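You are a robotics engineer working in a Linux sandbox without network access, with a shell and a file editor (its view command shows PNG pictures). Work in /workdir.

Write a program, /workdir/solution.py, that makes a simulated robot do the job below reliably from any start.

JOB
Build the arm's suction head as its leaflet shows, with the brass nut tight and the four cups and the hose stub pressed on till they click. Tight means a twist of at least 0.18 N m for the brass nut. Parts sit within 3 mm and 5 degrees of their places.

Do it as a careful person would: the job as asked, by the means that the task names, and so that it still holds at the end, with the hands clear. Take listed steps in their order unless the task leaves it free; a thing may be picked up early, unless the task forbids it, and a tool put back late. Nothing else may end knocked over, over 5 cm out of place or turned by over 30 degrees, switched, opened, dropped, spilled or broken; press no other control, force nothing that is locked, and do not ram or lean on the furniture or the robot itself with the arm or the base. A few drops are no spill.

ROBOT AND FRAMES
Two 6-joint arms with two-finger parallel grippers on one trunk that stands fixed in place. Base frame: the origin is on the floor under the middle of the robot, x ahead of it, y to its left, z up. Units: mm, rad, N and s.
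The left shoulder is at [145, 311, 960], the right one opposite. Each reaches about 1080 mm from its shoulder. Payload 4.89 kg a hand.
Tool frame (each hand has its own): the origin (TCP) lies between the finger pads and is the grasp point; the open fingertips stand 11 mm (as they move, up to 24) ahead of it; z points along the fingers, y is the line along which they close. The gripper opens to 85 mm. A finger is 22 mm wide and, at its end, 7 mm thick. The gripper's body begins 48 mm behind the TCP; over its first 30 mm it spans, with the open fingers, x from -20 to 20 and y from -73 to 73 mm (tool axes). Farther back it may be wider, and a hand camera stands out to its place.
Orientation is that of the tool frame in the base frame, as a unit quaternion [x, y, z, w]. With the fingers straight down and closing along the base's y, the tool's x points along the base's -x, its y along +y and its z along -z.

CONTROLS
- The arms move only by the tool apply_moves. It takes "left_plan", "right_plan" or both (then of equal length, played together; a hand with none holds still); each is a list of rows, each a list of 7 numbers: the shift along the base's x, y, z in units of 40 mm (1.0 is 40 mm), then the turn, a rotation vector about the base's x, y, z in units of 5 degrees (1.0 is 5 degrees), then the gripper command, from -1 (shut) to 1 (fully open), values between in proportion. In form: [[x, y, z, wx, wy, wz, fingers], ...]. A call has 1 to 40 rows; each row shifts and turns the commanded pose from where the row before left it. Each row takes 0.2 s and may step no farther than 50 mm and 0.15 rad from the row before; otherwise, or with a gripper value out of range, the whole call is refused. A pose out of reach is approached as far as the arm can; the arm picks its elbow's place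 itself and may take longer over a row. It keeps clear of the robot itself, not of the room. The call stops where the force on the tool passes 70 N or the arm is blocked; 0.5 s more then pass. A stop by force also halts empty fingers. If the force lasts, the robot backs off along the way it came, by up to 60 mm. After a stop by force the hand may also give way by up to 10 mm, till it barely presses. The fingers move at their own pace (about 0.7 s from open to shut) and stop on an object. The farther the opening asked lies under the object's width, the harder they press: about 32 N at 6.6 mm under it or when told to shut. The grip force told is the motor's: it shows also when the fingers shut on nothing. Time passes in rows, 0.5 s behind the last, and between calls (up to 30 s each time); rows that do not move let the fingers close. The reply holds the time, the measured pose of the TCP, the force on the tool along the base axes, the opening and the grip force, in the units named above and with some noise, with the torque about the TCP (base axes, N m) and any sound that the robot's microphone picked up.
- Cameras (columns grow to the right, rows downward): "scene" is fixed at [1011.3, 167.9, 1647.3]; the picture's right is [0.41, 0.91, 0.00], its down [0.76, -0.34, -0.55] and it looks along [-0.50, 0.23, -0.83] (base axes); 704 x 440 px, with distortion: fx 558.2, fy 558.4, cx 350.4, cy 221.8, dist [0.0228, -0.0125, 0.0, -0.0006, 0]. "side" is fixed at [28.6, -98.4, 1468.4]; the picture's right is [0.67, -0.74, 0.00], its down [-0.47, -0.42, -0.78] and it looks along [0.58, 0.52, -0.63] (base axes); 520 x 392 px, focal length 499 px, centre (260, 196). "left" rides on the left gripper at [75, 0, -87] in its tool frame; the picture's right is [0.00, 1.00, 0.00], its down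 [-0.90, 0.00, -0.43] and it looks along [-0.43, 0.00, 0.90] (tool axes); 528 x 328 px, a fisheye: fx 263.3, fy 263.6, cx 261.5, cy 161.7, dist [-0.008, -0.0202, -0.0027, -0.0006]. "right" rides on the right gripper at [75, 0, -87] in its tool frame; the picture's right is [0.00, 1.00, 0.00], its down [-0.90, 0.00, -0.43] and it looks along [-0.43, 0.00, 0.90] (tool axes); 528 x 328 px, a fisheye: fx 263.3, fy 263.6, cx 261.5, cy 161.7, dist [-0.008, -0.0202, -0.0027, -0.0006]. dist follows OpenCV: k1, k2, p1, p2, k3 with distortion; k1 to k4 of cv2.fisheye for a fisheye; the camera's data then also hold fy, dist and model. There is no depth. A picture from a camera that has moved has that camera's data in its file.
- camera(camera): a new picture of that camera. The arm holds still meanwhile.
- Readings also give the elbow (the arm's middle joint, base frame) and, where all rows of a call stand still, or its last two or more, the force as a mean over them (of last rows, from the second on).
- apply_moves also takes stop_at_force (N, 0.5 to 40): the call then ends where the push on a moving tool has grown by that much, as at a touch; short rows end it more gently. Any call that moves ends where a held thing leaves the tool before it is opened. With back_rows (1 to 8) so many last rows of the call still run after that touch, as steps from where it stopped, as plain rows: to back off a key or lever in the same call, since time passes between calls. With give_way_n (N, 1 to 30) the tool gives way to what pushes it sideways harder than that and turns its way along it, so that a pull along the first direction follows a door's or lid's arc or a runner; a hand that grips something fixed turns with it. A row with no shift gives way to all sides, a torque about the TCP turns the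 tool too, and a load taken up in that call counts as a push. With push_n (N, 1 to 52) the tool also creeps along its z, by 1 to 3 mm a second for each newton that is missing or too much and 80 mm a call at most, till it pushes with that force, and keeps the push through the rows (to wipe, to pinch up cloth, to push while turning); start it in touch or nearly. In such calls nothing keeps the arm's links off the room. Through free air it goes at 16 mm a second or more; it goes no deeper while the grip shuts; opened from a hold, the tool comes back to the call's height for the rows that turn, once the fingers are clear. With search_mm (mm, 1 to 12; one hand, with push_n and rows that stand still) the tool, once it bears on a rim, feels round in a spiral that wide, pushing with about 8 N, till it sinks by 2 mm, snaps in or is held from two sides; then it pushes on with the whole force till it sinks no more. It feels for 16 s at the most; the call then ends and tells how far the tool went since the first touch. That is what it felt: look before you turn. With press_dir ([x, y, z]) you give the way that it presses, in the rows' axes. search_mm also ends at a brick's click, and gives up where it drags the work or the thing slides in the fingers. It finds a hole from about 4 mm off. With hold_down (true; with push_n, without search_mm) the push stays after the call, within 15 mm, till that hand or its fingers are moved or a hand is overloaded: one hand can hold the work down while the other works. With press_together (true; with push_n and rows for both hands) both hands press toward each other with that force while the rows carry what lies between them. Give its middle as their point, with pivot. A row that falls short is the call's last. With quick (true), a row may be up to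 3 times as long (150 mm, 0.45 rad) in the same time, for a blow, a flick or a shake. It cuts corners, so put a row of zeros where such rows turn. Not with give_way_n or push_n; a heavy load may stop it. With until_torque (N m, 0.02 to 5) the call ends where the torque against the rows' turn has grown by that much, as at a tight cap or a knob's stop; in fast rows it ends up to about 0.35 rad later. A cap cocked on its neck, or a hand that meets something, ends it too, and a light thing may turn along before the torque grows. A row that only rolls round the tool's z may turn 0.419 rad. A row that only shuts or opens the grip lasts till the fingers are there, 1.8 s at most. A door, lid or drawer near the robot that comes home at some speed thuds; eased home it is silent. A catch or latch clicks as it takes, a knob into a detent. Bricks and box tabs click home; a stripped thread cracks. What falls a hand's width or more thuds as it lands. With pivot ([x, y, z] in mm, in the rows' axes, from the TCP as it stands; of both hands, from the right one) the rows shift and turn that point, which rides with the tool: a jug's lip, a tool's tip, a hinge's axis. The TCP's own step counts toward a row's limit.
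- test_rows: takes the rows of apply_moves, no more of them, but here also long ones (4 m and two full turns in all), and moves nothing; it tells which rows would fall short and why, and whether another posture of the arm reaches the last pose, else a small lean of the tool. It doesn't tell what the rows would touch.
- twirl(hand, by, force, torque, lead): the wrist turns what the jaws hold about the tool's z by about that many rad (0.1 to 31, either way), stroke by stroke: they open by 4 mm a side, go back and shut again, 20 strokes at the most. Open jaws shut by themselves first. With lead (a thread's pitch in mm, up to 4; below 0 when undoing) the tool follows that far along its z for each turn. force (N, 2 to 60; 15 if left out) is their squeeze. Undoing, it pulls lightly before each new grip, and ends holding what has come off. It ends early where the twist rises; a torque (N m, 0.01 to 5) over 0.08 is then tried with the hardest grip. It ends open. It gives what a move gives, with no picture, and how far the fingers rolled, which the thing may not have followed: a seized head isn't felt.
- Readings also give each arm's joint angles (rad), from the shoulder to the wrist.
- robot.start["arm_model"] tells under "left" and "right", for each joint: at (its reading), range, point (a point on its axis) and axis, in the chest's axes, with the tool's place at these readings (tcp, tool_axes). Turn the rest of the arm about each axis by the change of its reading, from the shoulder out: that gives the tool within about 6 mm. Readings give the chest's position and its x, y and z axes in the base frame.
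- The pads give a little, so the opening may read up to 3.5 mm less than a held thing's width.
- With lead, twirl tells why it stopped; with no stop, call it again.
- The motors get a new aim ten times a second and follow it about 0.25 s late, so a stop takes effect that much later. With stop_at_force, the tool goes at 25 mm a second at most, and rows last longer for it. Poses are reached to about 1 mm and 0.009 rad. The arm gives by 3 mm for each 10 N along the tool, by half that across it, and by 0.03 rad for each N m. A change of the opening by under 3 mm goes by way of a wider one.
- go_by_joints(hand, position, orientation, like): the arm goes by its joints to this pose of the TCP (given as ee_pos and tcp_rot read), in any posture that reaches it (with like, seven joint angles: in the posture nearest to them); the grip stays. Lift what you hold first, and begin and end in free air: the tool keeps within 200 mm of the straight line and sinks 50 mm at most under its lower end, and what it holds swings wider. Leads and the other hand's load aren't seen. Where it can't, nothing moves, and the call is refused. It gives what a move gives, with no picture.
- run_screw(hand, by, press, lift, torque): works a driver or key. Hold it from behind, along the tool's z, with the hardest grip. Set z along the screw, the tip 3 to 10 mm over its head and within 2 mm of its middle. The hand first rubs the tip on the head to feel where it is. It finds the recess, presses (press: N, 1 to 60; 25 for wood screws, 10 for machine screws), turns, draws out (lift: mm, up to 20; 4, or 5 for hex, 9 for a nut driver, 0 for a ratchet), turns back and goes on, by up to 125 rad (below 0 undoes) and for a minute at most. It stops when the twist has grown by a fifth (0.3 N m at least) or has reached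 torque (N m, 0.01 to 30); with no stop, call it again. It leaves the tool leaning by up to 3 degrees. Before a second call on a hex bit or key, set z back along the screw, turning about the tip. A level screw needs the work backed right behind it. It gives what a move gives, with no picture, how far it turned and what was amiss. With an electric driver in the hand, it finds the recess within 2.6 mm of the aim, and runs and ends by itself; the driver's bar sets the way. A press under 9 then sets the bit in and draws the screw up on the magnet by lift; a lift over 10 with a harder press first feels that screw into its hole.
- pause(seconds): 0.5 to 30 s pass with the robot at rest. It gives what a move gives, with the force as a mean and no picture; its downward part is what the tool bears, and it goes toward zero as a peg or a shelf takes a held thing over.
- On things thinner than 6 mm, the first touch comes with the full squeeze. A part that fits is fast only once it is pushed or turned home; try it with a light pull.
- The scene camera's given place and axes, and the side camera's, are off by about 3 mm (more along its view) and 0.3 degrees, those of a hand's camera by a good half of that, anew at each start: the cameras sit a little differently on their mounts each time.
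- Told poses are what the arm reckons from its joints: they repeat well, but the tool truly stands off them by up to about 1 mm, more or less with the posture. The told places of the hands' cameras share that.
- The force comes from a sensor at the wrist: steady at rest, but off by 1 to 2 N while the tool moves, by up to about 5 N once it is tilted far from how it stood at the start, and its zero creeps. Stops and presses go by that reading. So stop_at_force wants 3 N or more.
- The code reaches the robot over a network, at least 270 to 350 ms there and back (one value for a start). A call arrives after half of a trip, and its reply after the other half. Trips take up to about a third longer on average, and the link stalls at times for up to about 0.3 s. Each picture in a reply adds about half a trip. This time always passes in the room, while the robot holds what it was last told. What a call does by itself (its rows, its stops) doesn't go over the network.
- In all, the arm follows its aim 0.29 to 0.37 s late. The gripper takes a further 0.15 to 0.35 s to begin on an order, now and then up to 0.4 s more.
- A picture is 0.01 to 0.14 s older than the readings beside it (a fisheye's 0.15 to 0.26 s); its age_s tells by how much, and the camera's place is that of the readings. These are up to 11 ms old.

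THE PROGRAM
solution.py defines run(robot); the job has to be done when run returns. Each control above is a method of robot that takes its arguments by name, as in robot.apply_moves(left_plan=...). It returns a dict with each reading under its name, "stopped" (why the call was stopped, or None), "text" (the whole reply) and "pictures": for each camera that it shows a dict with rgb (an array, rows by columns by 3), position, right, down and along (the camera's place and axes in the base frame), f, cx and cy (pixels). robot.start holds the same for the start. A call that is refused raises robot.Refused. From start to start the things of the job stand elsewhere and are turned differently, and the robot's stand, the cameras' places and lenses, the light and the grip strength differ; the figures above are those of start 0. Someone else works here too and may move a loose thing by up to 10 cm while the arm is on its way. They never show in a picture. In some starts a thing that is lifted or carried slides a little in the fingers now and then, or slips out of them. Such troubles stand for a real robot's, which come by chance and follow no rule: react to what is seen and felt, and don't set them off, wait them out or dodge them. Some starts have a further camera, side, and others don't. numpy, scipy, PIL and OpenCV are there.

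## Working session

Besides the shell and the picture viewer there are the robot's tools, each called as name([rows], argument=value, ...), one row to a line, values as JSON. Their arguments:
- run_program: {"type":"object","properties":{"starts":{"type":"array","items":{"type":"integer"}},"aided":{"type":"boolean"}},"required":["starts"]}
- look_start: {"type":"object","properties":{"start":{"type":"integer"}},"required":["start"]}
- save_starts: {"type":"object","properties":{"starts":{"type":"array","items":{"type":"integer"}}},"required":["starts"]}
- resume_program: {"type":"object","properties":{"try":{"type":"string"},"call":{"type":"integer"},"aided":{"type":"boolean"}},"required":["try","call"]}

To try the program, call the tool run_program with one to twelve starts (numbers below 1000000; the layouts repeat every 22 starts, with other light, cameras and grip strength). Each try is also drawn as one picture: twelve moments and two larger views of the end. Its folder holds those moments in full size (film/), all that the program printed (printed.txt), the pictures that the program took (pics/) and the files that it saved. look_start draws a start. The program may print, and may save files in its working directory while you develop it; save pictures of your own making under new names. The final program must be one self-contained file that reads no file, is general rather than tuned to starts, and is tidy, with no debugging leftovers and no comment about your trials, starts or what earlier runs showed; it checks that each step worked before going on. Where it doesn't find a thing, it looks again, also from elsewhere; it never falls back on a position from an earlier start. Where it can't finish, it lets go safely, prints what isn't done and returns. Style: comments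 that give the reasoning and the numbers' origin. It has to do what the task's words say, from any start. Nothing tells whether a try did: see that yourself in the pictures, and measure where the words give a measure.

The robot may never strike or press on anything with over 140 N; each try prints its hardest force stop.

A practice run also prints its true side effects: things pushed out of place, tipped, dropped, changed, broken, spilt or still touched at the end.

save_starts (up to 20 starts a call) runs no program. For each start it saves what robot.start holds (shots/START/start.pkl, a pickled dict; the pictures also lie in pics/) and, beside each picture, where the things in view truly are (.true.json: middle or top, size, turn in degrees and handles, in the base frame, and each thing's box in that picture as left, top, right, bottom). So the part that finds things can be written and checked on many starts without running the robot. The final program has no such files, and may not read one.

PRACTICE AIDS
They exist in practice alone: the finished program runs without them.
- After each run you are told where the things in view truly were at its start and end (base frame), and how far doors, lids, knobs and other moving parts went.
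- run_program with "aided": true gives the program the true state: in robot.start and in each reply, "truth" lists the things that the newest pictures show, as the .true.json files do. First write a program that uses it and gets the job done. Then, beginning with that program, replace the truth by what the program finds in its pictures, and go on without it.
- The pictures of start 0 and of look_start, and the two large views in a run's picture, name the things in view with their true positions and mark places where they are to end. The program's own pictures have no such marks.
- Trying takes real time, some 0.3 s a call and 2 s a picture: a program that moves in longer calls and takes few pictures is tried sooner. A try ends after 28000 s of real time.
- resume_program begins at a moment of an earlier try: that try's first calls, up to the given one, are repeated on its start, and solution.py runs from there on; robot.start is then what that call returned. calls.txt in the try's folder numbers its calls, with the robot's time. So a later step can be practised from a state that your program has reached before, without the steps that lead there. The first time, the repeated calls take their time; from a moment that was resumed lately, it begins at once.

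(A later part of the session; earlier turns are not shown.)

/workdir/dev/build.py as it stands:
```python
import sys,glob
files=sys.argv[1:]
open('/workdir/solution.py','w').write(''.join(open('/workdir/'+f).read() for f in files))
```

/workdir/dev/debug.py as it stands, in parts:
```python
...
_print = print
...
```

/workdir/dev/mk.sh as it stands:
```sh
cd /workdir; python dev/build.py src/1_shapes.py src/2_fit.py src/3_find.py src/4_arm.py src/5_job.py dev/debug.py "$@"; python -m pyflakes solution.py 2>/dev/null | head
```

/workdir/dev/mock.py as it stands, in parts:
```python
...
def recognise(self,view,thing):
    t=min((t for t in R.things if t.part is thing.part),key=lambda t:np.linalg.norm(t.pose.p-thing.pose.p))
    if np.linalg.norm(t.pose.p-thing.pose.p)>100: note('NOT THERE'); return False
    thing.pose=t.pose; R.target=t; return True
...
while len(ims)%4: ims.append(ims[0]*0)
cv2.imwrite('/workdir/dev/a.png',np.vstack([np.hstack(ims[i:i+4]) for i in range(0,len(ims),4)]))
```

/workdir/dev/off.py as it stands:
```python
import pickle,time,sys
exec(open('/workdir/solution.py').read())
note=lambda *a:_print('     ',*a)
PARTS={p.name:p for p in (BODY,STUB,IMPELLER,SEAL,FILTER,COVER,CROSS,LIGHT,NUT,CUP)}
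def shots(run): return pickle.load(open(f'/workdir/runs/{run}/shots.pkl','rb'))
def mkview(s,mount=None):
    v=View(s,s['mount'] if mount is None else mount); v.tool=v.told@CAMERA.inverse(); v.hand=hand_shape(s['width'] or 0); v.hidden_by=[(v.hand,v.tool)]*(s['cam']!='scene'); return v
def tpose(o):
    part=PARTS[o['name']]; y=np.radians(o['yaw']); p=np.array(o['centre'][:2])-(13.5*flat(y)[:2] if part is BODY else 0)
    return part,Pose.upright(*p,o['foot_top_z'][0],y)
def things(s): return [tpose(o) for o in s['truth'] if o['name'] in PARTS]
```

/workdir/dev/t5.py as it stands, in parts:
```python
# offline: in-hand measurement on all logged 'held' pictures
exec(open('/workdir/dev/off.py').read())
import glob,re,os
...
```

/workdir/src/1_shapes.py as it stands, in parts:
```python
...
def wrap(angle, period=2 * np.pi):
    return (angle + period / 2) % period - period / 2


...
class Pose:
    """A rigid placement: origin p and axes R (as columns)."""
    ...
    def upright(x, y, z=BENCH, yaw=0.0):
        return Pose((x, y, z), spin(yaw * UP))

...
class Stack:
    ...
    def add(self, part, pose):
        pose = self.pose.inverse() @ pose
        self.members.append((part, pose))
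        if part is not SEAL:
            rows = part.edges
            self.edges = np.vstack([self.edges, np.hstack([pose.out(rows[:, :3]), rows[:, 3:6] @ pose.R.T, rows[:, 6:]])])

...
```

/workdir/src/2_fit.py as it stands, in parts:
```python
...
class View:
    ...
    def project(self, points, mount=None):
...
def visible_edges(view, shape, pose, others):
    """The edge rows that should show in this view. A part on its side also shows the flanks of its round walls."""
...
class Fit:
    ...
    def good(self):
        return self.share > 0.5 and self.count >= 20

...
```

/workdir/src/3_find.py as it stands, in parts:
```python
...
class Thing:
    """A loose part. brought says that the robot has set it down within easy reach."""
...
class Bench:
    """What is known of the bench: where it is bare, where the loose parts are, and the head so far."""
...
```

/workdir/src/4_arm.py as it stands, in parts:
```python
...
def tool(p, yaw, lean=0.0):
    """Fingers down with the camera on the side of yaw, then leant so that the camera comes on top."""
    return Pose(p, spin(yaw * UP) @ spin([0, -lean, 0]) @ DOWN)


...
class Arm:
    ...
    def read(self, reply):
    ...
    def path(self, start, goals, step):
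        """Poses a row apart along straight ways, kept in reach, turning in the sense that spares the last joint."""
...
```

```bash
cd /workdir && sh dev/mk.sh dev/flip_x.py
```

```text
(no output)
```

run_program(starts=[0,1,2,3], aided=true)

```text
start 0: the program ran to its end; ended at 106 s after 42 calls; force stops 0; side effects: none; picture: runs/029_start0/film.png
truly, at the start (base frame, mm): head body middle [522.0, 460.0, 787.0], turned 92.0 degrees; impeller middle [703.0, 461.0, 754.0], turned 33.0 degrees; pleated filter middle [791.0, 464.0, 752.0], turned -141.0 degrees; seal ring middle [413.0, 452.0, 744.0], turned 1.0 degrees; filter cover middle [685.0, 586.0, 754.0], turned 51.0 degrees; nozzle cross middle [316.0, 596.0, 750.0], turned -95.0 degrees; light ring middle [629.0, 352.0, 745.0], turned 165.0 degrees; brass nut middle [787.0, 375.0, 747.0], turned 80.0 degrees; suction cup middle [495.0, 351.0, 754.0], turned 9.0 degrees; suction cup middle [324.0, 381.0, 754.0], turned -80.0 degrees; suction cup middle [758.0, 593.0, 754.0], turned -58.0 degrees; suction cup middle [576.0, 577.0, 754.0], turned -73.0 degrees; hose stub middle [796.0, 663.0, 764.0], turned -29.0 degrees
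truly, at the end (base frame, mm): head body middle [522.0, 460.0, 787.0], turned 92.0 degrees; impeller middle [703.0, 461.0, 754.0], turned 33.0 degrees; pleated filter middle [791.0, 464.0, 752.0], turned -141.0 degrees; seal ring middle [413.0, 452.0, 744.0], turned 1.0 degrees; filter cover middle [685.0, 586.0, 754.0], turned 51.0 degrees; nozzle cross middle [316.0, 596.0, 750.0], turned -95.0 degrees; light ring middle [629.0, 352.0, 745.0], turned 165.0 degrees; brass nut middle [787.0, 375.0, 747.0], turned 80.0 degrees; suction cup middle [495.0, 351.0, 754.0], turned 9.0 degrees; suction cup middle [324.0, 381.0, 754.0], turned -80.0 degrees; suction cup middle [758.0, 593.0, 754.0], turned -58.0 degrees; suction cup middle [576.0, 577.0, 754.0], turned -73.0 degrees; hose stub middle [716.0, 375.0, 752.0], turned -173.0 degrees; yellow heat sink middle [862.0, 448.0, 748.0], turned 0.0 degrees; red heat sink middle [862.0, 520.0, 748.0], turned 0.0 degrees; blue driver module middle [920.0, 448.0, 751.0], turned 0.0 degrees
FAILED suction cup the left arm falls short
hose stub [716.0, 375.0, 752.0] 96 -173.0
Traceback (most recent call last):
  File "solution.py", line 1493, in run
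    _run(Spy(robot))
    ~~~~^^^^^^^^^^^^
  File "solution.py", line 1535, in _run
    job.fetch(part); job.set_down()
    ~~~~~~~~~^^^^^^
  File "solution.py", line 1207, in fetch
    thing, arm, pose = self.approach(part)
                       ~~~~~~~~~~~~~^^^^^^
  File "solution.py", line 1093, in approach
    if pose and bench.recognise(arm.look(), thing):
                ~~~~~~~~~~~~~~~^^^^^^^^^^^^^^^^^^^
  File "solution.py", line 684, in recognise
    for fits in filter(None, self.sightings(view, survey, rests, thing)):
                ~~~~~~^^^^^^^^^^^^^^^^^^^^^^^^^^^^^^^^^^^^^^^^^^^^^^^^^^
  File "solution.py", line 677, in sightings
    fits += [(fit, Thing(seen.rest, fit.pose))] * fit.good
            ~~~~~~~~~~~~~~~~~~~~~~~~~~~~~~~~~~~~^~~~~~~~~~
TypeError: can't multiply sequence by non-int of type 'numpy.bool'

start 1: the program ran to its end; ended at 122 s after 51 calls; force stops 0; side effects: none; picture: runs/029_start1/film.png
truly, at the start (base frame, mm): head body middle [933.0, -125.0, 787.0], turned 46.0 degrees; impeller middle [472.0, -15.0, 754.0], turned -138.0 degrees; pleated filter middle [636.0, -233.0, 752.0], turned 82.0 degrees; seal ring middle [720.0, -184.0, 744.0], turned 146.0 degrees; filter cover middle [705.0, 21.0, 754.0], turned -109.0 degrees; nozzle cross middle [665.0, 166.0, 750.0], turned -157.0 degrees; light ring middle [757.0, -273.0, 745.0], turned 120.0 degrees; brass nut middle [819.0, -184.0, 747.0], turned 118.0 degrees; suction cup middle [569.0, 6.0, 754.0], turned -53.0 degrees; suction cup middle [808.0, -355.0, 754.0], turned 162.0 degrees; suction cup middle [759.0, -73.0, 754.0], turned -10.0 degrees; suction cup middle [539.0, -153.0, 754.0], turned -12.0 degrees; hose stub middle [860.0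, -2.0, 764.0], turned -67.0 degrees; suction head leaflet middle [959.0, 160.0, 873.0], turned -45.0 degrees
truly, at the end (base frame, mm): head body middle [629.0, -65.0, 787.0], turned 71.0 degrees; impeller middle [472.0, -15.0, 754.0], turned -138.0 degrees; pleated filter middle [636.0, -233.0, 752.0], turned 82.0 degrees; seal ring middle [720.0, -184.0, 744.0], turned 146.0 degrees; filter cover middle [705.0, 21.0, 754.0], turned -109.0 degrees; nozzle cross middle [665.0, 166.0, 750.0], turned -157.0 degrees; light ring middle [757.0, -273.0, 745.0], turned 120.0 degrees; brass nut middle [819.0, -184.0, 747.0], turned 118.0 degrees; suction cup middle [569.0, 6.0, 754.0], turned -53.0 degrees; suction cup middle [808.0, -355.0, 754.0], turned 162.0 degrees; suction cup middle [759.0, -73.0, 754.0], turned -10.0 degrees; suction cup middle [550.0, 83.0, 750.0], turned -166.0 degrees; hose stub middle [860.0, -2.0, 764.0], turned -67.0 degrees; suction head leaflet middle [959.0, 160.0, 873.0], turned -45.0 degrees
suction cup [550.0, 83.0, 750.0] 88 -166.0
Traceback (most recent call last):
  File "solution.py", line 1493, in run
    _run(Spy(robot))
    ~~~~^^^^^^^^^^^^
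  File "solution.py", line 1533, in _run
    thing, arm, pose = job.approach(part)
                       ~~~~~~~~~~~~^^^^^^
  File "solution.py", line 1093, in approach
    if pose and bench.recognise(arm.look(), thing):
                ~~~~~~~~~~~~~~~^^^^^^^^^^^^^^^^^^^
  File "solution.py", line 684, in recognise
    for fits in filter(None, self.sightings(view, survey, rests, thing)):
                ~~~~~~^^^^^^^^^^^^^^^^^^^^^^^^^^^^^^^^^^^^^^^^^^^^^^^^^^
  File "solution.py", line 677, in sightings
    fits += [(fit, Thing(seen.rest, fit.pose))] * fit.good
            ~~~~~~~~~~~~~~~~~~~~~~~~~~~~~~~~~~~~^~~~~~~~~~
TypeError: can't multiply sequence by non-int of type 'numpy.bool'

start 2: the program ran to its end; ended at 121 s after 50 calls; force stops 0; side effects: none; picture: runs/029_start2/film.png
truly, at the start (base frame, mm): head body middle [793.0, -41.0, 787.0], turned 53.0 degrees; impeller middle [700.0, 63.0, 754.0], turned 48.0 degrees; pleated filter middle [929.0, -77.0, 752.0], turned 8.0 degrees; seal ring middle [441.0, -69.0, 744.0], turned 123.0 degrees; filter cover middle [709.0, 169.0, 754.0], turned 131.0 degrees; nozzle cross middle [555.0, 149.0, 750.0], turned 51.0 degrees; light ring middle [625.0, -209.0, 745.0], turned 89.0 degrees; brass nut middle [673.0, -65.0, 747.0], turned 111.0 degrees; suction cup middle [741.0, -197.0, 754.0], turned -27.0 degrees; suction cup middle [621.0, -26.0, 754.0], turned -152.0 degrees; suction cup middle [618.0, 213.0, 754.0], turned -165.0 degrees; suction cup middle [874.0, -210.0, 754.0], turned 74.0 degrees; hose stub middle [765.0, 141.0, 764.0], turned 128.0 degrees; suction head leaflet middle [928.0, 196.0, 873.0], turned -46.0 degrees; yellow heat sink middle [856.0, -293.0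, 748.0], turned -45.0 degrees; blue driver module middle [897.0, -334.0, 751.0], turned -45.0 degrees
truly, at the end (base frame, mm): head body middle [793.0, -41.0, 787.0], turned 53.0 degrees; impeller middle [700.0, 63.0, 754.0], turned 48.0 degrees; pleated filter middle [929.0, -77.0, 752.0], turned 8.0 degrees; seal ring middle [441.0, -69.0, 744.0], turned 123.0 degrees; filter cover middle [535.0, 22.0, 768.0], turned 38.0 degrees; nozzle cross middle [555.0, 149.0, 750.0], turned 51.0 degrees; light ring middle [625.0, -209.0, 745.0], turned 89.0 degrees; brass nut middle [673.0, -65.0, 747.0], turned 111.0 degrees; suction cup middle [741.0, -197.0, 754.0], turned -27.0 degrees; suction cup middle [621.0, -26.0, 754.0], turned -152.0 degrees; suction cup middle [618.0, 213.0, 754.0], turned -165.0 degrees; suction cup middle [874.0, -210.0, 754.0], turned 74.0 degrees; hose stub middle [765.0, 141.0, 764.0], turned 128.0 degrees; suction head leaflet middle [928.0, 196.0, 873.0], turned -46.0 degrees
filter cover [535.0, 22.0, 768.0] 90 38.0
Traceback (most recent call last):
  File "solution.py", line 1493, in run
    _run(Spy(robot))
    ~~~~^^^^^^^^^^^^
  File "solution.py", line 1533, in _run
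    thing, arm, pose = job.approach(part)
                       ~~~~~~~~~~~~^^^^^^
  File "solution.py", line 1093, in approach
    if pose and bench.recognise(arm.look(), thing):
                ~~~~~~~~~~~~~~~^^^^^^^^^^^^^^^^^^^
  File "solution.py", line 684, in recognise
    for fits in filter(None, self.sightings(view, survey, rests, thing)):
                ~~~~~~^^^^^^^^^^^^^^^^^^^^^^^^^^^^^^^^^^^^^^^^^^^^^^^^^^
  File "solution.py", line 677, in sightings
    fits += [(fit, Thing(seen.rest, fit.pose))] * fit.good
            ~~~~~~~~~~~~~~~~~~~~~~~~~~~~~~~~~~~~^~~~~~~~~~
TypeError: can't multiply sequence by non-int of type 'numpy.bool'

start 3: the program ran to its end; ended at 202 s after 93 calls; force stops 0; side effects: none; picture: runs/029_start3/film.png
truly, at the start (base frame, mm): head body middle [791.0, -62.0, 787.0], turned 22.0 degrees; impeller middle [734.0, 48.0, 754.0], turned 83.0 degrees; pleated filter middle [800.0, 147.0, 752.0], turned 30.0 degrees; seal ring middle [568.0, 85.0, 744.0], turned -131.0 degrees; filter cover middle [520.0, -15.0, 754.0], turned 86.0 degrees; nozzle cross middle [676.0, 222.0, 750.0], turned -158.0 degrees; light ring middle [994.0, -4.0, 745.0], turned -126.0 degrees; brass nut middle [770.0, -222.0, 747.0], turned -127.0 degrees; suction cup middle [663.0, 20.0, 754.0], turned 147.0 degrees; suction cup middle [626.0, 130.0, 754.0], turned -70.0 degrees; suction cup middle [647.0, -188.0, 754.0], turned 29.0 degrees; suction cup middle [943.0, -87.0, 754.0], turned 150.0 degrees; hose stub middle [884.0, -134.0, 764.0], turned -24.0 degrees; yellow heat sink middle [891.0, -258.0, 748.0], turned -45.0 degrees; blue driver module middle [932.0, -299.0, 751.0], turned -45.0 degrees; red heat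 sink middle [942.0, -207.0, 748.0], turned -45.0 degrees
truly, at the end (base frame, mm): head body middle [791.0, -62.0, 787.0], turned 22.0 degrees; impeller middle [617.0, 4.0, 754.0], turned 16.0 degrees; pleated filter middle [708.0, -216.0, 760.0], turned -1.0 degrees; seal ring middle [568.0, 85.0, 744.0], turned -131.0 degrees; filter cover middle [520.0, -15.0, 754.0], turned 86.0 degrees; nozzle cross middle [584.0, -111.0, 750.0], turned -152.0 degrees; light ring middle [994.0, -4.0, 745.0], turned -126.0 degrees; brass nut middle [770.0, -222.0, 747.0], turned -127.0 degrees; suction cup middle [663.0, 20.0, 754.0], turned 147.0 degrees; suction cup middle [626.0, 130.0, 754.0], turned -70.0 degrees; suction cup middle [647.0, -188.0, 754.0], turned 29.0 degrees; suction cup middle [943.0, -87.0, 754.0], turned 150.0 degrees; hose stub middle [884.0, -134.0, 764.0], turned -24.0 degrees; yellow heat sink middle [891.0, -258.0, 748.0], turned -45.0 degrees; red heat sink middle [942.0, -207.0, 748.0], turned -45.0 degrees; blue driver module middle [932.0, -299.0, 751.0], turned -45.0 degrees
FAILED nozzle cross the fingers met something on their way to the nozzle cross
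FAILED impeller the right arm was stopped in row 15 (right hand): the held thing left the tool; the commanded pose is now the measured one
pleated filter [708.0, -216.0, 760.0] 90 -1.0
Traceback (most recent call last):
  File "solution.py", line 1493, in run
    _run(Spy(robot))
    ~~~~^^^^^^^^^^^^
  File "solution.py", line 1533, in _run
    thing, arm, pose = job.approach(part)
                       ~~~~~~~~~~~~^^^^^^
  File "solution.py", line 1093, in approach
    if pose and bench.recognise(arm.look(), thing):
                ~~~~~~~~~~~~~~~^^^^^^^^^^^^^^^^^^^
  File "solution.py", line 684, in recognise
    for fits in filter(None, self.sightings(view, survey, rests, thing)):
                ~~~~~~^^^^^^^^^^^^^^^^^^^^^^^^^^^^^^^^^^^^^^^^^^^^^^^^^^
  File "solution.py", line 677, in sightings
    fits += [(fit, Thing(seen.rest, fit.pose))] * fit.good
            ~~~~~~~~~~~~~~~~~~~~~~~~~~~~~~~~~~~~^~~~~~~~~~
TypeError: can't multiply sequence by non-int of type 'numpy.bool'
```

```bash
cd /workdir && sed -i 's/return self.share > 0.5 and self.count >= 20/return bool(self.share > 0.5 and self.count >= 20)/' src/2_fit.py && sh dev/mk.sh && grep -A9 "===== suction" runs/029_start0/log.txt | cut -c1-200; grep -A42 "===== nozzle" runs/029_start3/log.txt | tail -22| cut -c1-200; grep -A22 "===== impeller" runs/029_start3/log.txt | cut -c1-180; cat > dev/t9.py <<'E'
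# offline: recognition of fallen parts in all pictures that show them from close
exec(open('/workdir/dev/off.py').read())
import glob,os
out=[]; note=lambda *a: out.append(a)
ims=[]
def crop(v,c,marks,label,h=44,k=4):
    c=np.int32(np.clip(c,h,np.array(v.rgb.shape[1::-1])-h))
    im=(255*(v.rgb[:,:,::-1]/255.)**0.7).astype(np.uint8)[c[1]-h:c[1]+h,c[0]-h:c[0]+h]
    im=cv2.resize(im,None,fx=k,fy=k,interpolation=cv2.INTER_CUBIC)
    for part,pose,col in marks:
        for p in v.project(pose.out(visible_edges(v,part,pose,[])[:,:3])):
            cv2.circle(im,tuple(np.int32((p-np.array(c)+h+0.5)*k)),1,col,-1)
    cv2.putText(im,label,(3,14),0,0.45,(0,255,255),1); return im
for run in sorted(sum([glob.glob('/workdir/runs/'+a) for a in sys.argv[1].split(',')],[])):
    S=shots(os.path.basename(run)); done={}
    for i,s in enumerate(S):
        if s['cam']=='scene': continue
        for o in s['truth']:
            if o['name'] in PARTS and o['tilt']>20 and o['foot_top_z'][0]<742 and (len(sys.argv)<3 or sys.argv[2] in o['name']):
                v=mkview(s); part=PARTS[o['name']]; d=np.linalg.norm((v.tool.p-o['centre'])[:2]); key=(o['name'],tuple(o['centre']),o['tilt'])
                if d>90 or v.tool.p[2]<850 or done.get(key,0)>=int(os.environ.get('N',4)): continue
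                done[key]=done.get(key,0)+1
                b=Bench(); b.fallen.add(part); th=Thing(part.upright,Pose.upright(o['centre'][0]+20,o['centre'][1]-15)); b.loose=[th]+[Thing(p.upright,q) for p,q in (tpose(x) for x in s['truth'] if x['name'] in PARTS and x is not o and x['foot_top_z'][0]<742)]
                out.clear(); t0=time.time(); ok=b.recognise(v,th)
                _print(os.path.basename(run)[2:],i,part.name[-6:],o['tilt'],'->',ok and (round(np.degrees(th.rest.tilt)),(th.pose.out(part.middle)-o['centre']).round().tolist(),round(np.degrees(wrap(th.yaw-np.radians(o['yaw']))))),' '.join(f'{a[2]}:{a[3]:.2f},{a[4].share:.2f}/{a[4].count}' for a in out[:5]),'%.1fs'%(time.time()-t0))
                ims.append(crop(v,v.project(np.array(o['centre'])),[(part,th.pose,(0,0,255))]*ok,f'{run[-9:]} {i}'))
while len(ims)%5: ims.append(ims[0]*0)
cv2.imwrite('/workdir/dev/a.png',np.vstack([np.hstack(ims[i:i+5]) for i in range(0,len(ims),5)]))
E
N=3 python dev/t9.py "029_*,025_start3,025_start8,025_start4"
```

```text
    ===== suction cup
    plan suction cup left 0.0 room 15.0 distance 258.52
#17 t=43 l n=10  p=[314.9, 383.8, 879.4] y=127 F=[0.0, -0.1, 0.3] T=0.01 w=34.8 
#18 shot 8 left 
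    seen suction cup 0 1.0 [325.93 380.66 740.  ] yaw 0.0 tilt 0.0 share 0.99/70
#19 t=46 l n=18  p=[317.1, 379.5, 879.0] y=172 F=[-0.1, 0.5, 0.0] T=-0.02 w=34.8 
    PRINT FAILED suction cup the left arm falls short
#20 t=48 l n=3  p=[317.0, 379.5, 879.0] y=172 F=[0.2, 0.4, -0.1] T=-0.02 w=34.8 
    ===== hose stub
    plan hose stub left 0.0 room 15.0 distance 776.02
    plan nozzle cross right 0.0 room 15.0 distance 607.54
#29 t=64 r n=3  p=[584.7, -112.4, 879.3] y=155 F=[-0.2, -0.1, -0.3] T=0.02 w=40.0 
#30 shot 12 right 
    seen nozzle cross 0 0.86 [ 582.93 -111.76  740.  ] yaw 28.0 tilt 0.0 share 0.91/231
#31 t=67 r n=6  p=[573.6, -107.2, 879.0] y=158 F=[2.8, 1.1, -1.0] T=-0.16 w=40.0 
#32 t=69 r n=4  p=[574.7, -107.9, 796.1] y=158 F=[2.5, 1.1, -0.8] T=-0.13 w=40.0 
#33 shot 13 right 
    close [ 584.   -112.27  740.  ] yaw 27.9 tilt 0.0 share 0.72/194
#34 t=72 r n=4 {'stop_at_force': 5} p=[575.4, -107.8, 772.8] y=158 F=[3.1, 1.8, 0.2] T=-0.19 w=40.0 stopped in row 4 (right hand): the force on the tool changed by as much as was asked
    PRINT FAILED nozzle cross the fingers met something on their way to the nozzle cross
#35 t=74 r n=6  p=[575.3, -107.9, 881.1] y=157 F=[2.8, 1.2, -1.0] T=-0.16 w=40.0 
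    ===== impeller
    plan impeller right 0.0 room 15.0 distance 821.08
#36 t=76 r n=7  p=[736.4, 47.4, 881.2] y=165 F=[-0.1, 0.1, -0.8] T=0.0 w=32.0 
#37 shot 14 right 
    seen impeller 0 0.98 [733.77  46.34 740.  ] yaw 0.0 tilt 0.0 share 0.89/63
#38 t=78 r n=4  p=[733.6, 46.7, 802.3] y=165 F=[-0.1, 0.3, -0.6] T=0.01 w=32.0 
#39 shot 15 right 
    close [734.24  46.64 740.  ] yaw -0.0 tilt 0.0 share 0.88/68
#40 t=81 r n=3 {'stop_at_force': 5} p=[734.7, 46.8, 781.5] y=165 F=[0.1, 0.3, -0.1] T=0.02 w=32.0 
#41 t=82 r n=2  p=[734.6, 47.1, 781.8] y=165 F=[0.0, -0.2, 0.3] T=0.0 w=15.5 
#42 shot 16 right 
    ===== impeller
    plan impeller right 0.0 room 15.0 distance 821.08
#36 t=76 r n=7  p=[736.4, 47.4, 881.2] y=165 F=[-0.1, 0.1, -0.8] T=0.0 w=32.0 
#37 shot 14 right 
    seen impeller 0 0.98 [733.77  46.34 740.  ] yaw 0.0 tilt 0.0 share 0.89/63
#38 t=78 r n=4  p=[733.6, 46.7, 802.3] y=165 F=[-0.1, 0.3, -0.6] T=0.01 w=32.0 
#39 shot 15 right 
    close [734.24  46.64 740.  ] yaw -0.0 tilt 0.0 share 0.88/68
#40 t=81 r n=3 {'stop_at_force': 5} p=[734.7, 46.8, 781.5] y=165 F=[0.1, 0.3, -0.1] T=0.02 w=32.0 
#41 t=82 r n=2  p=[734.6, 47.1, 781.8] y=165 F=[0.0, -0.2, 0.3] T=0.0 w=15.5 
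#42 shot 16 right 
    gripped [734.42  47.31 740.  ] yaw -0.0 tilt 0.0 share 0.67/64
    set down [680.  88. 782.] lean -0.0 room 15.0
#43 t=86 r n=7  p=[680.4, 87.7, 844.4] y=165 F=[0.0, 0.1, -0.6] T=0.01 w=15.5 
#44 shot 17 right ['impeller [680.0, 88.0, 817.0] 83.0 t0']
    snapshot 0 0.84
    held [680.52  87.28 802.51] yaw -0.0 tilt 0.0 share 0.67/63 [-0.02 -0.45 -0.  ]
#45 t=90 r n=10 {'stop_at_force': 5} p=[680.7, 87.7, 781.6] y=165 F=[0.0, 0.4, 0.3] T=0.02 w=15.5 stopped in row 10 (right hand): the force on the tool changed by as much as was as
    touched at [680.80980347  87.24204431 739.70730831] height -0.31 tilt 0.04
#46 t=91 r n=2  p=[680.7, 87.7, 781.6] y=165 F=[0.4, 0.1, -0.2] T=0.01 w=19.5 
#47 t=93 r n=6  p=[680.5, 87.5, 879.3] y=165 F=[-0.2, 0.6, -0.4] T=0.01 w=19.5 
    plan impeller right 0.0 room 15.0 distance 801.71
#48 t=95 r n=3  p=[680.5, 87.5, 879.3] y=165 F=[0.1, 0.5, -0.5] T=0.01 w=31.5 
5_start3 11 e stub 96 -> (180, [-84.0, 21.0, 12.0], 50) 180:0.40,0.17/42 95:0.44,0.40/81 180:0.39,0.14/43 0:0.32,0.22/104 0:0.39,0.28/96 1.3s
5_start3 15 e stub 96 -> (95, [-1.0, -1.0, 0.0], 96) 95:0.45,0.98/91 0:0.34,0.46/68 0.8s
5_start3 16 e stub 96 -> (95, [-1.0, -1.0, 0.0], 96) 95:0.51,1.00/92 0:0.50,0.39/97 0.8s
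5_start4 73 on cup 88 -> (88, [0.0, 1.0, 1.0], 83) 0:0.99,0.44/68 180:0.97,0.61/31 88:0.96,0.91/88 0.6s
5_start4 77 on cup 88 -> (88, [0.0, 0.0, 1.0], 85) 88:0.92,0.76/63 0:0.86,0.28/68 180:0.86,0.41/32 0.6s
5_start4 78 on cup 88 -> (88, [-0.0, 1.0, 1.0], -97) 88:0.93,0.88/66 0:0.88,0.45/58 180:0.88,0.41/22 0.6s
5_start8 59 filter 90 -> (90, [-3.0, -0.0, -0.0], -99) 90:0.92,0.59/58 0:0.84,0.44/112 0.7s
5_start8 68 filter 90 -> (90, [0.0, 0.0, 0.0], 90) 90:0.94,0.75/118 0:0.83,0.36/105 0.7s
5_start8 69 filter 90 -> (90, [0.0, 0.0, 0.0], 91) 90:0.98,0.70/136 0:0.83,0.48/88 0.6s
9_start0 13 e stub 96 -> (95, [-1.0, 1.0, 0.0], 89) 95:0.53,0.58/89 0:0.35,0.44/70 180:0.35,0.61/36 0.8s
9_start0 14 e stub 96 -> (95, [2.0, 0.0, 0.0], 95) 95:0.57,0.95/107 180:0.39,0.43/37 0.8s
9_start0 15 e stub 96 -> (95, [0.0, -0.0, 0.0], 92) 95:0.49,0.62/92 0:0.47,0.35/68 180:0.34,0.52/33 0.8s
9_start1 17 on cup 88 -> (88, [0.0, -1.0, 1.0], -89) 88:0.93,0.95/63 0:0.85,0.38/58 180:0.84,0.35/23 0.6s
9_start1 18 on cup 88 -> (88, [1.0, -1.0, 1.0], -89) 88:0.92,0.96/50 0:0.88,0.52/58 180:0.87,0.65/23 0.6s
9_start1 19 on cup 88 -> (88, [0.0, -1.0, 1.0], -88) 88:0.92,0.97/88 0:0.90,0.50/58 180:0.89,0.67/24 0.6s
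9_start2 16  cover 90 -> (90, [0.0, -1.0, 0.0], 90) 90:1.00,0.97/97 180:0.73,0.27/55 0:0.72,0.25/88 0.6s
9_start2 17  cover 90 -> (90, [1.0, 0.0, -0.0], -91) 90:0.99,0.80/154 180:0.78,0.31/54 0:0.77,0.35/88 0.7s
9_start2 18  cover 90 -> (90, [0.0, -0.0, -0.0], 91) 90:0.98,0.77/154 180:0.75,0.36/53 0:0.74,0.33/88 0.7s
9_start3 29 filter 90 -> (90, [-1.0, -2.0, 0.0], 90) 90:1.00,0.76/92 0:0.79,0.50/88 0.7s
9_start3 30 filter 90 -> (90, [-1.0, -4.0, -0.0], 93) 90:1.00,0.89/61 0:0.87,0.40/88 0.7s
9_start3 31 filter 90 -> (90, [-1.0, -1.0, 0.0], 91) 90:0.98,0.68/139 0:0.81,0.42/88 0.7s
```

View /workdir/dev/a.png

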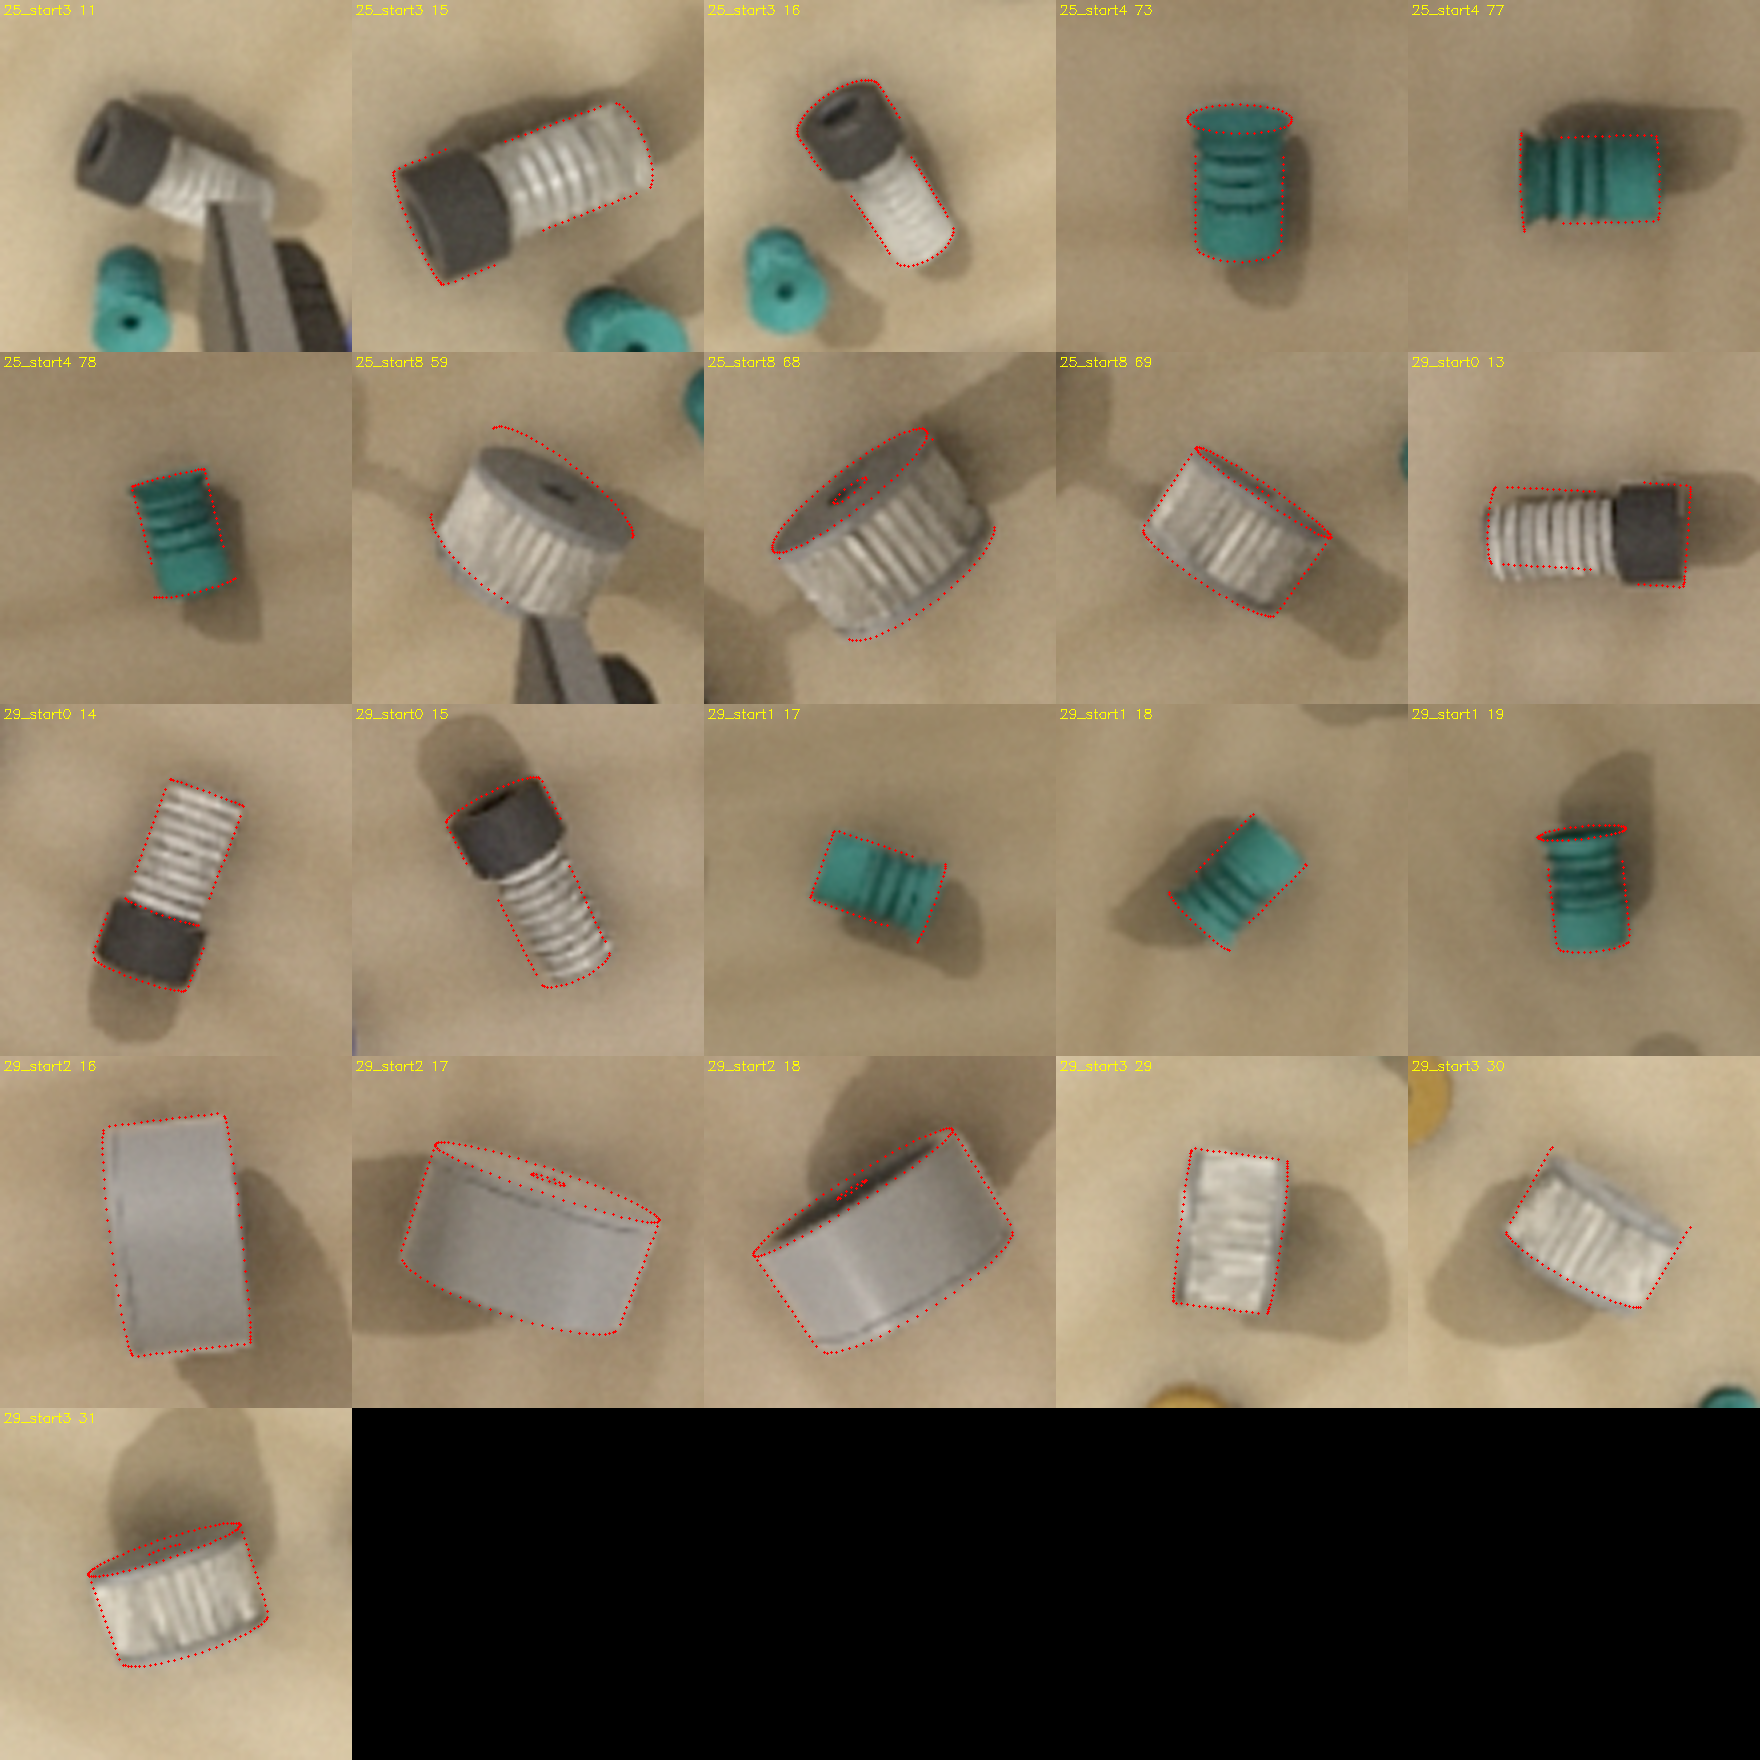

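```bash
cd /workdir; ls; ls src dev runs | head -120; wc -l src/*.py; cat dev/mk.sh
```

```text
dev
pics
runs
shots
solution.py
src
src_v1
src_v2
start0
dev:
a.png
aided.py
b.png
build.py
c.png
col.py
dbg.py
debug.py
explib.py
fix0.npy
fix1.npy
flip.py
flip_x.py
geo.py
grip.py
hist.py
meas.py
mk.sh
mkflip.py
mock.py
nut2.py
off.py
ov.py
ov0.png
ov12.png
ov18.png
ov6.png
plan.py
reach.py
sheet.py
show.py
slide.py
t1.py
t2.py
t3.py
t4.py
t5.py
t6.py
t7.py
t8.py
t9.py
tb.py
test1.py
test2.py
test3.py
test4.py
test5.py
tfind.py
tlib.py
tlib2.py
truth.py

runs:
002_start1
004_start0
005_start0
006_start0
007_start0
008_start0
009_start0
010_start0
011_start0
012_start0
013_start0
014_start0
015_start0
016_start0
017_start0
018_start0
019_start0
020_start22
021_start22
021_start7
022_start22
023_start22
024_start0
024_start1
024_start12
024_start3
024_start5
024_start8
025_start1
025_start11
025_start13
025_start15
025_start18
025_start2
025_start3
025_start4
025_start5
025_start6
025_start8
025_start9
026_start0
026_start1
026_start12
026_start2
027_start2
028_start2
029_start0
029_start1
029_start2
029_start3

src:
1_shapes.py
2_fit.py
3_find.py
4_arm.py
5_job.py
  256 src/1_shapes.py
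  187 src/2_fit.py
  282 src/3_find.py
  142 src/4_arm.py
  587 src/5_job.py
 1454 total
cd /workdir; python dev/build.py src/1_shapes.py src/2_fit.py src/3_find.py src/4_arm.py src/5_job.py dev/debug.py "$@"; python -m pyflakes solution.py 2>/dev/null | head
```

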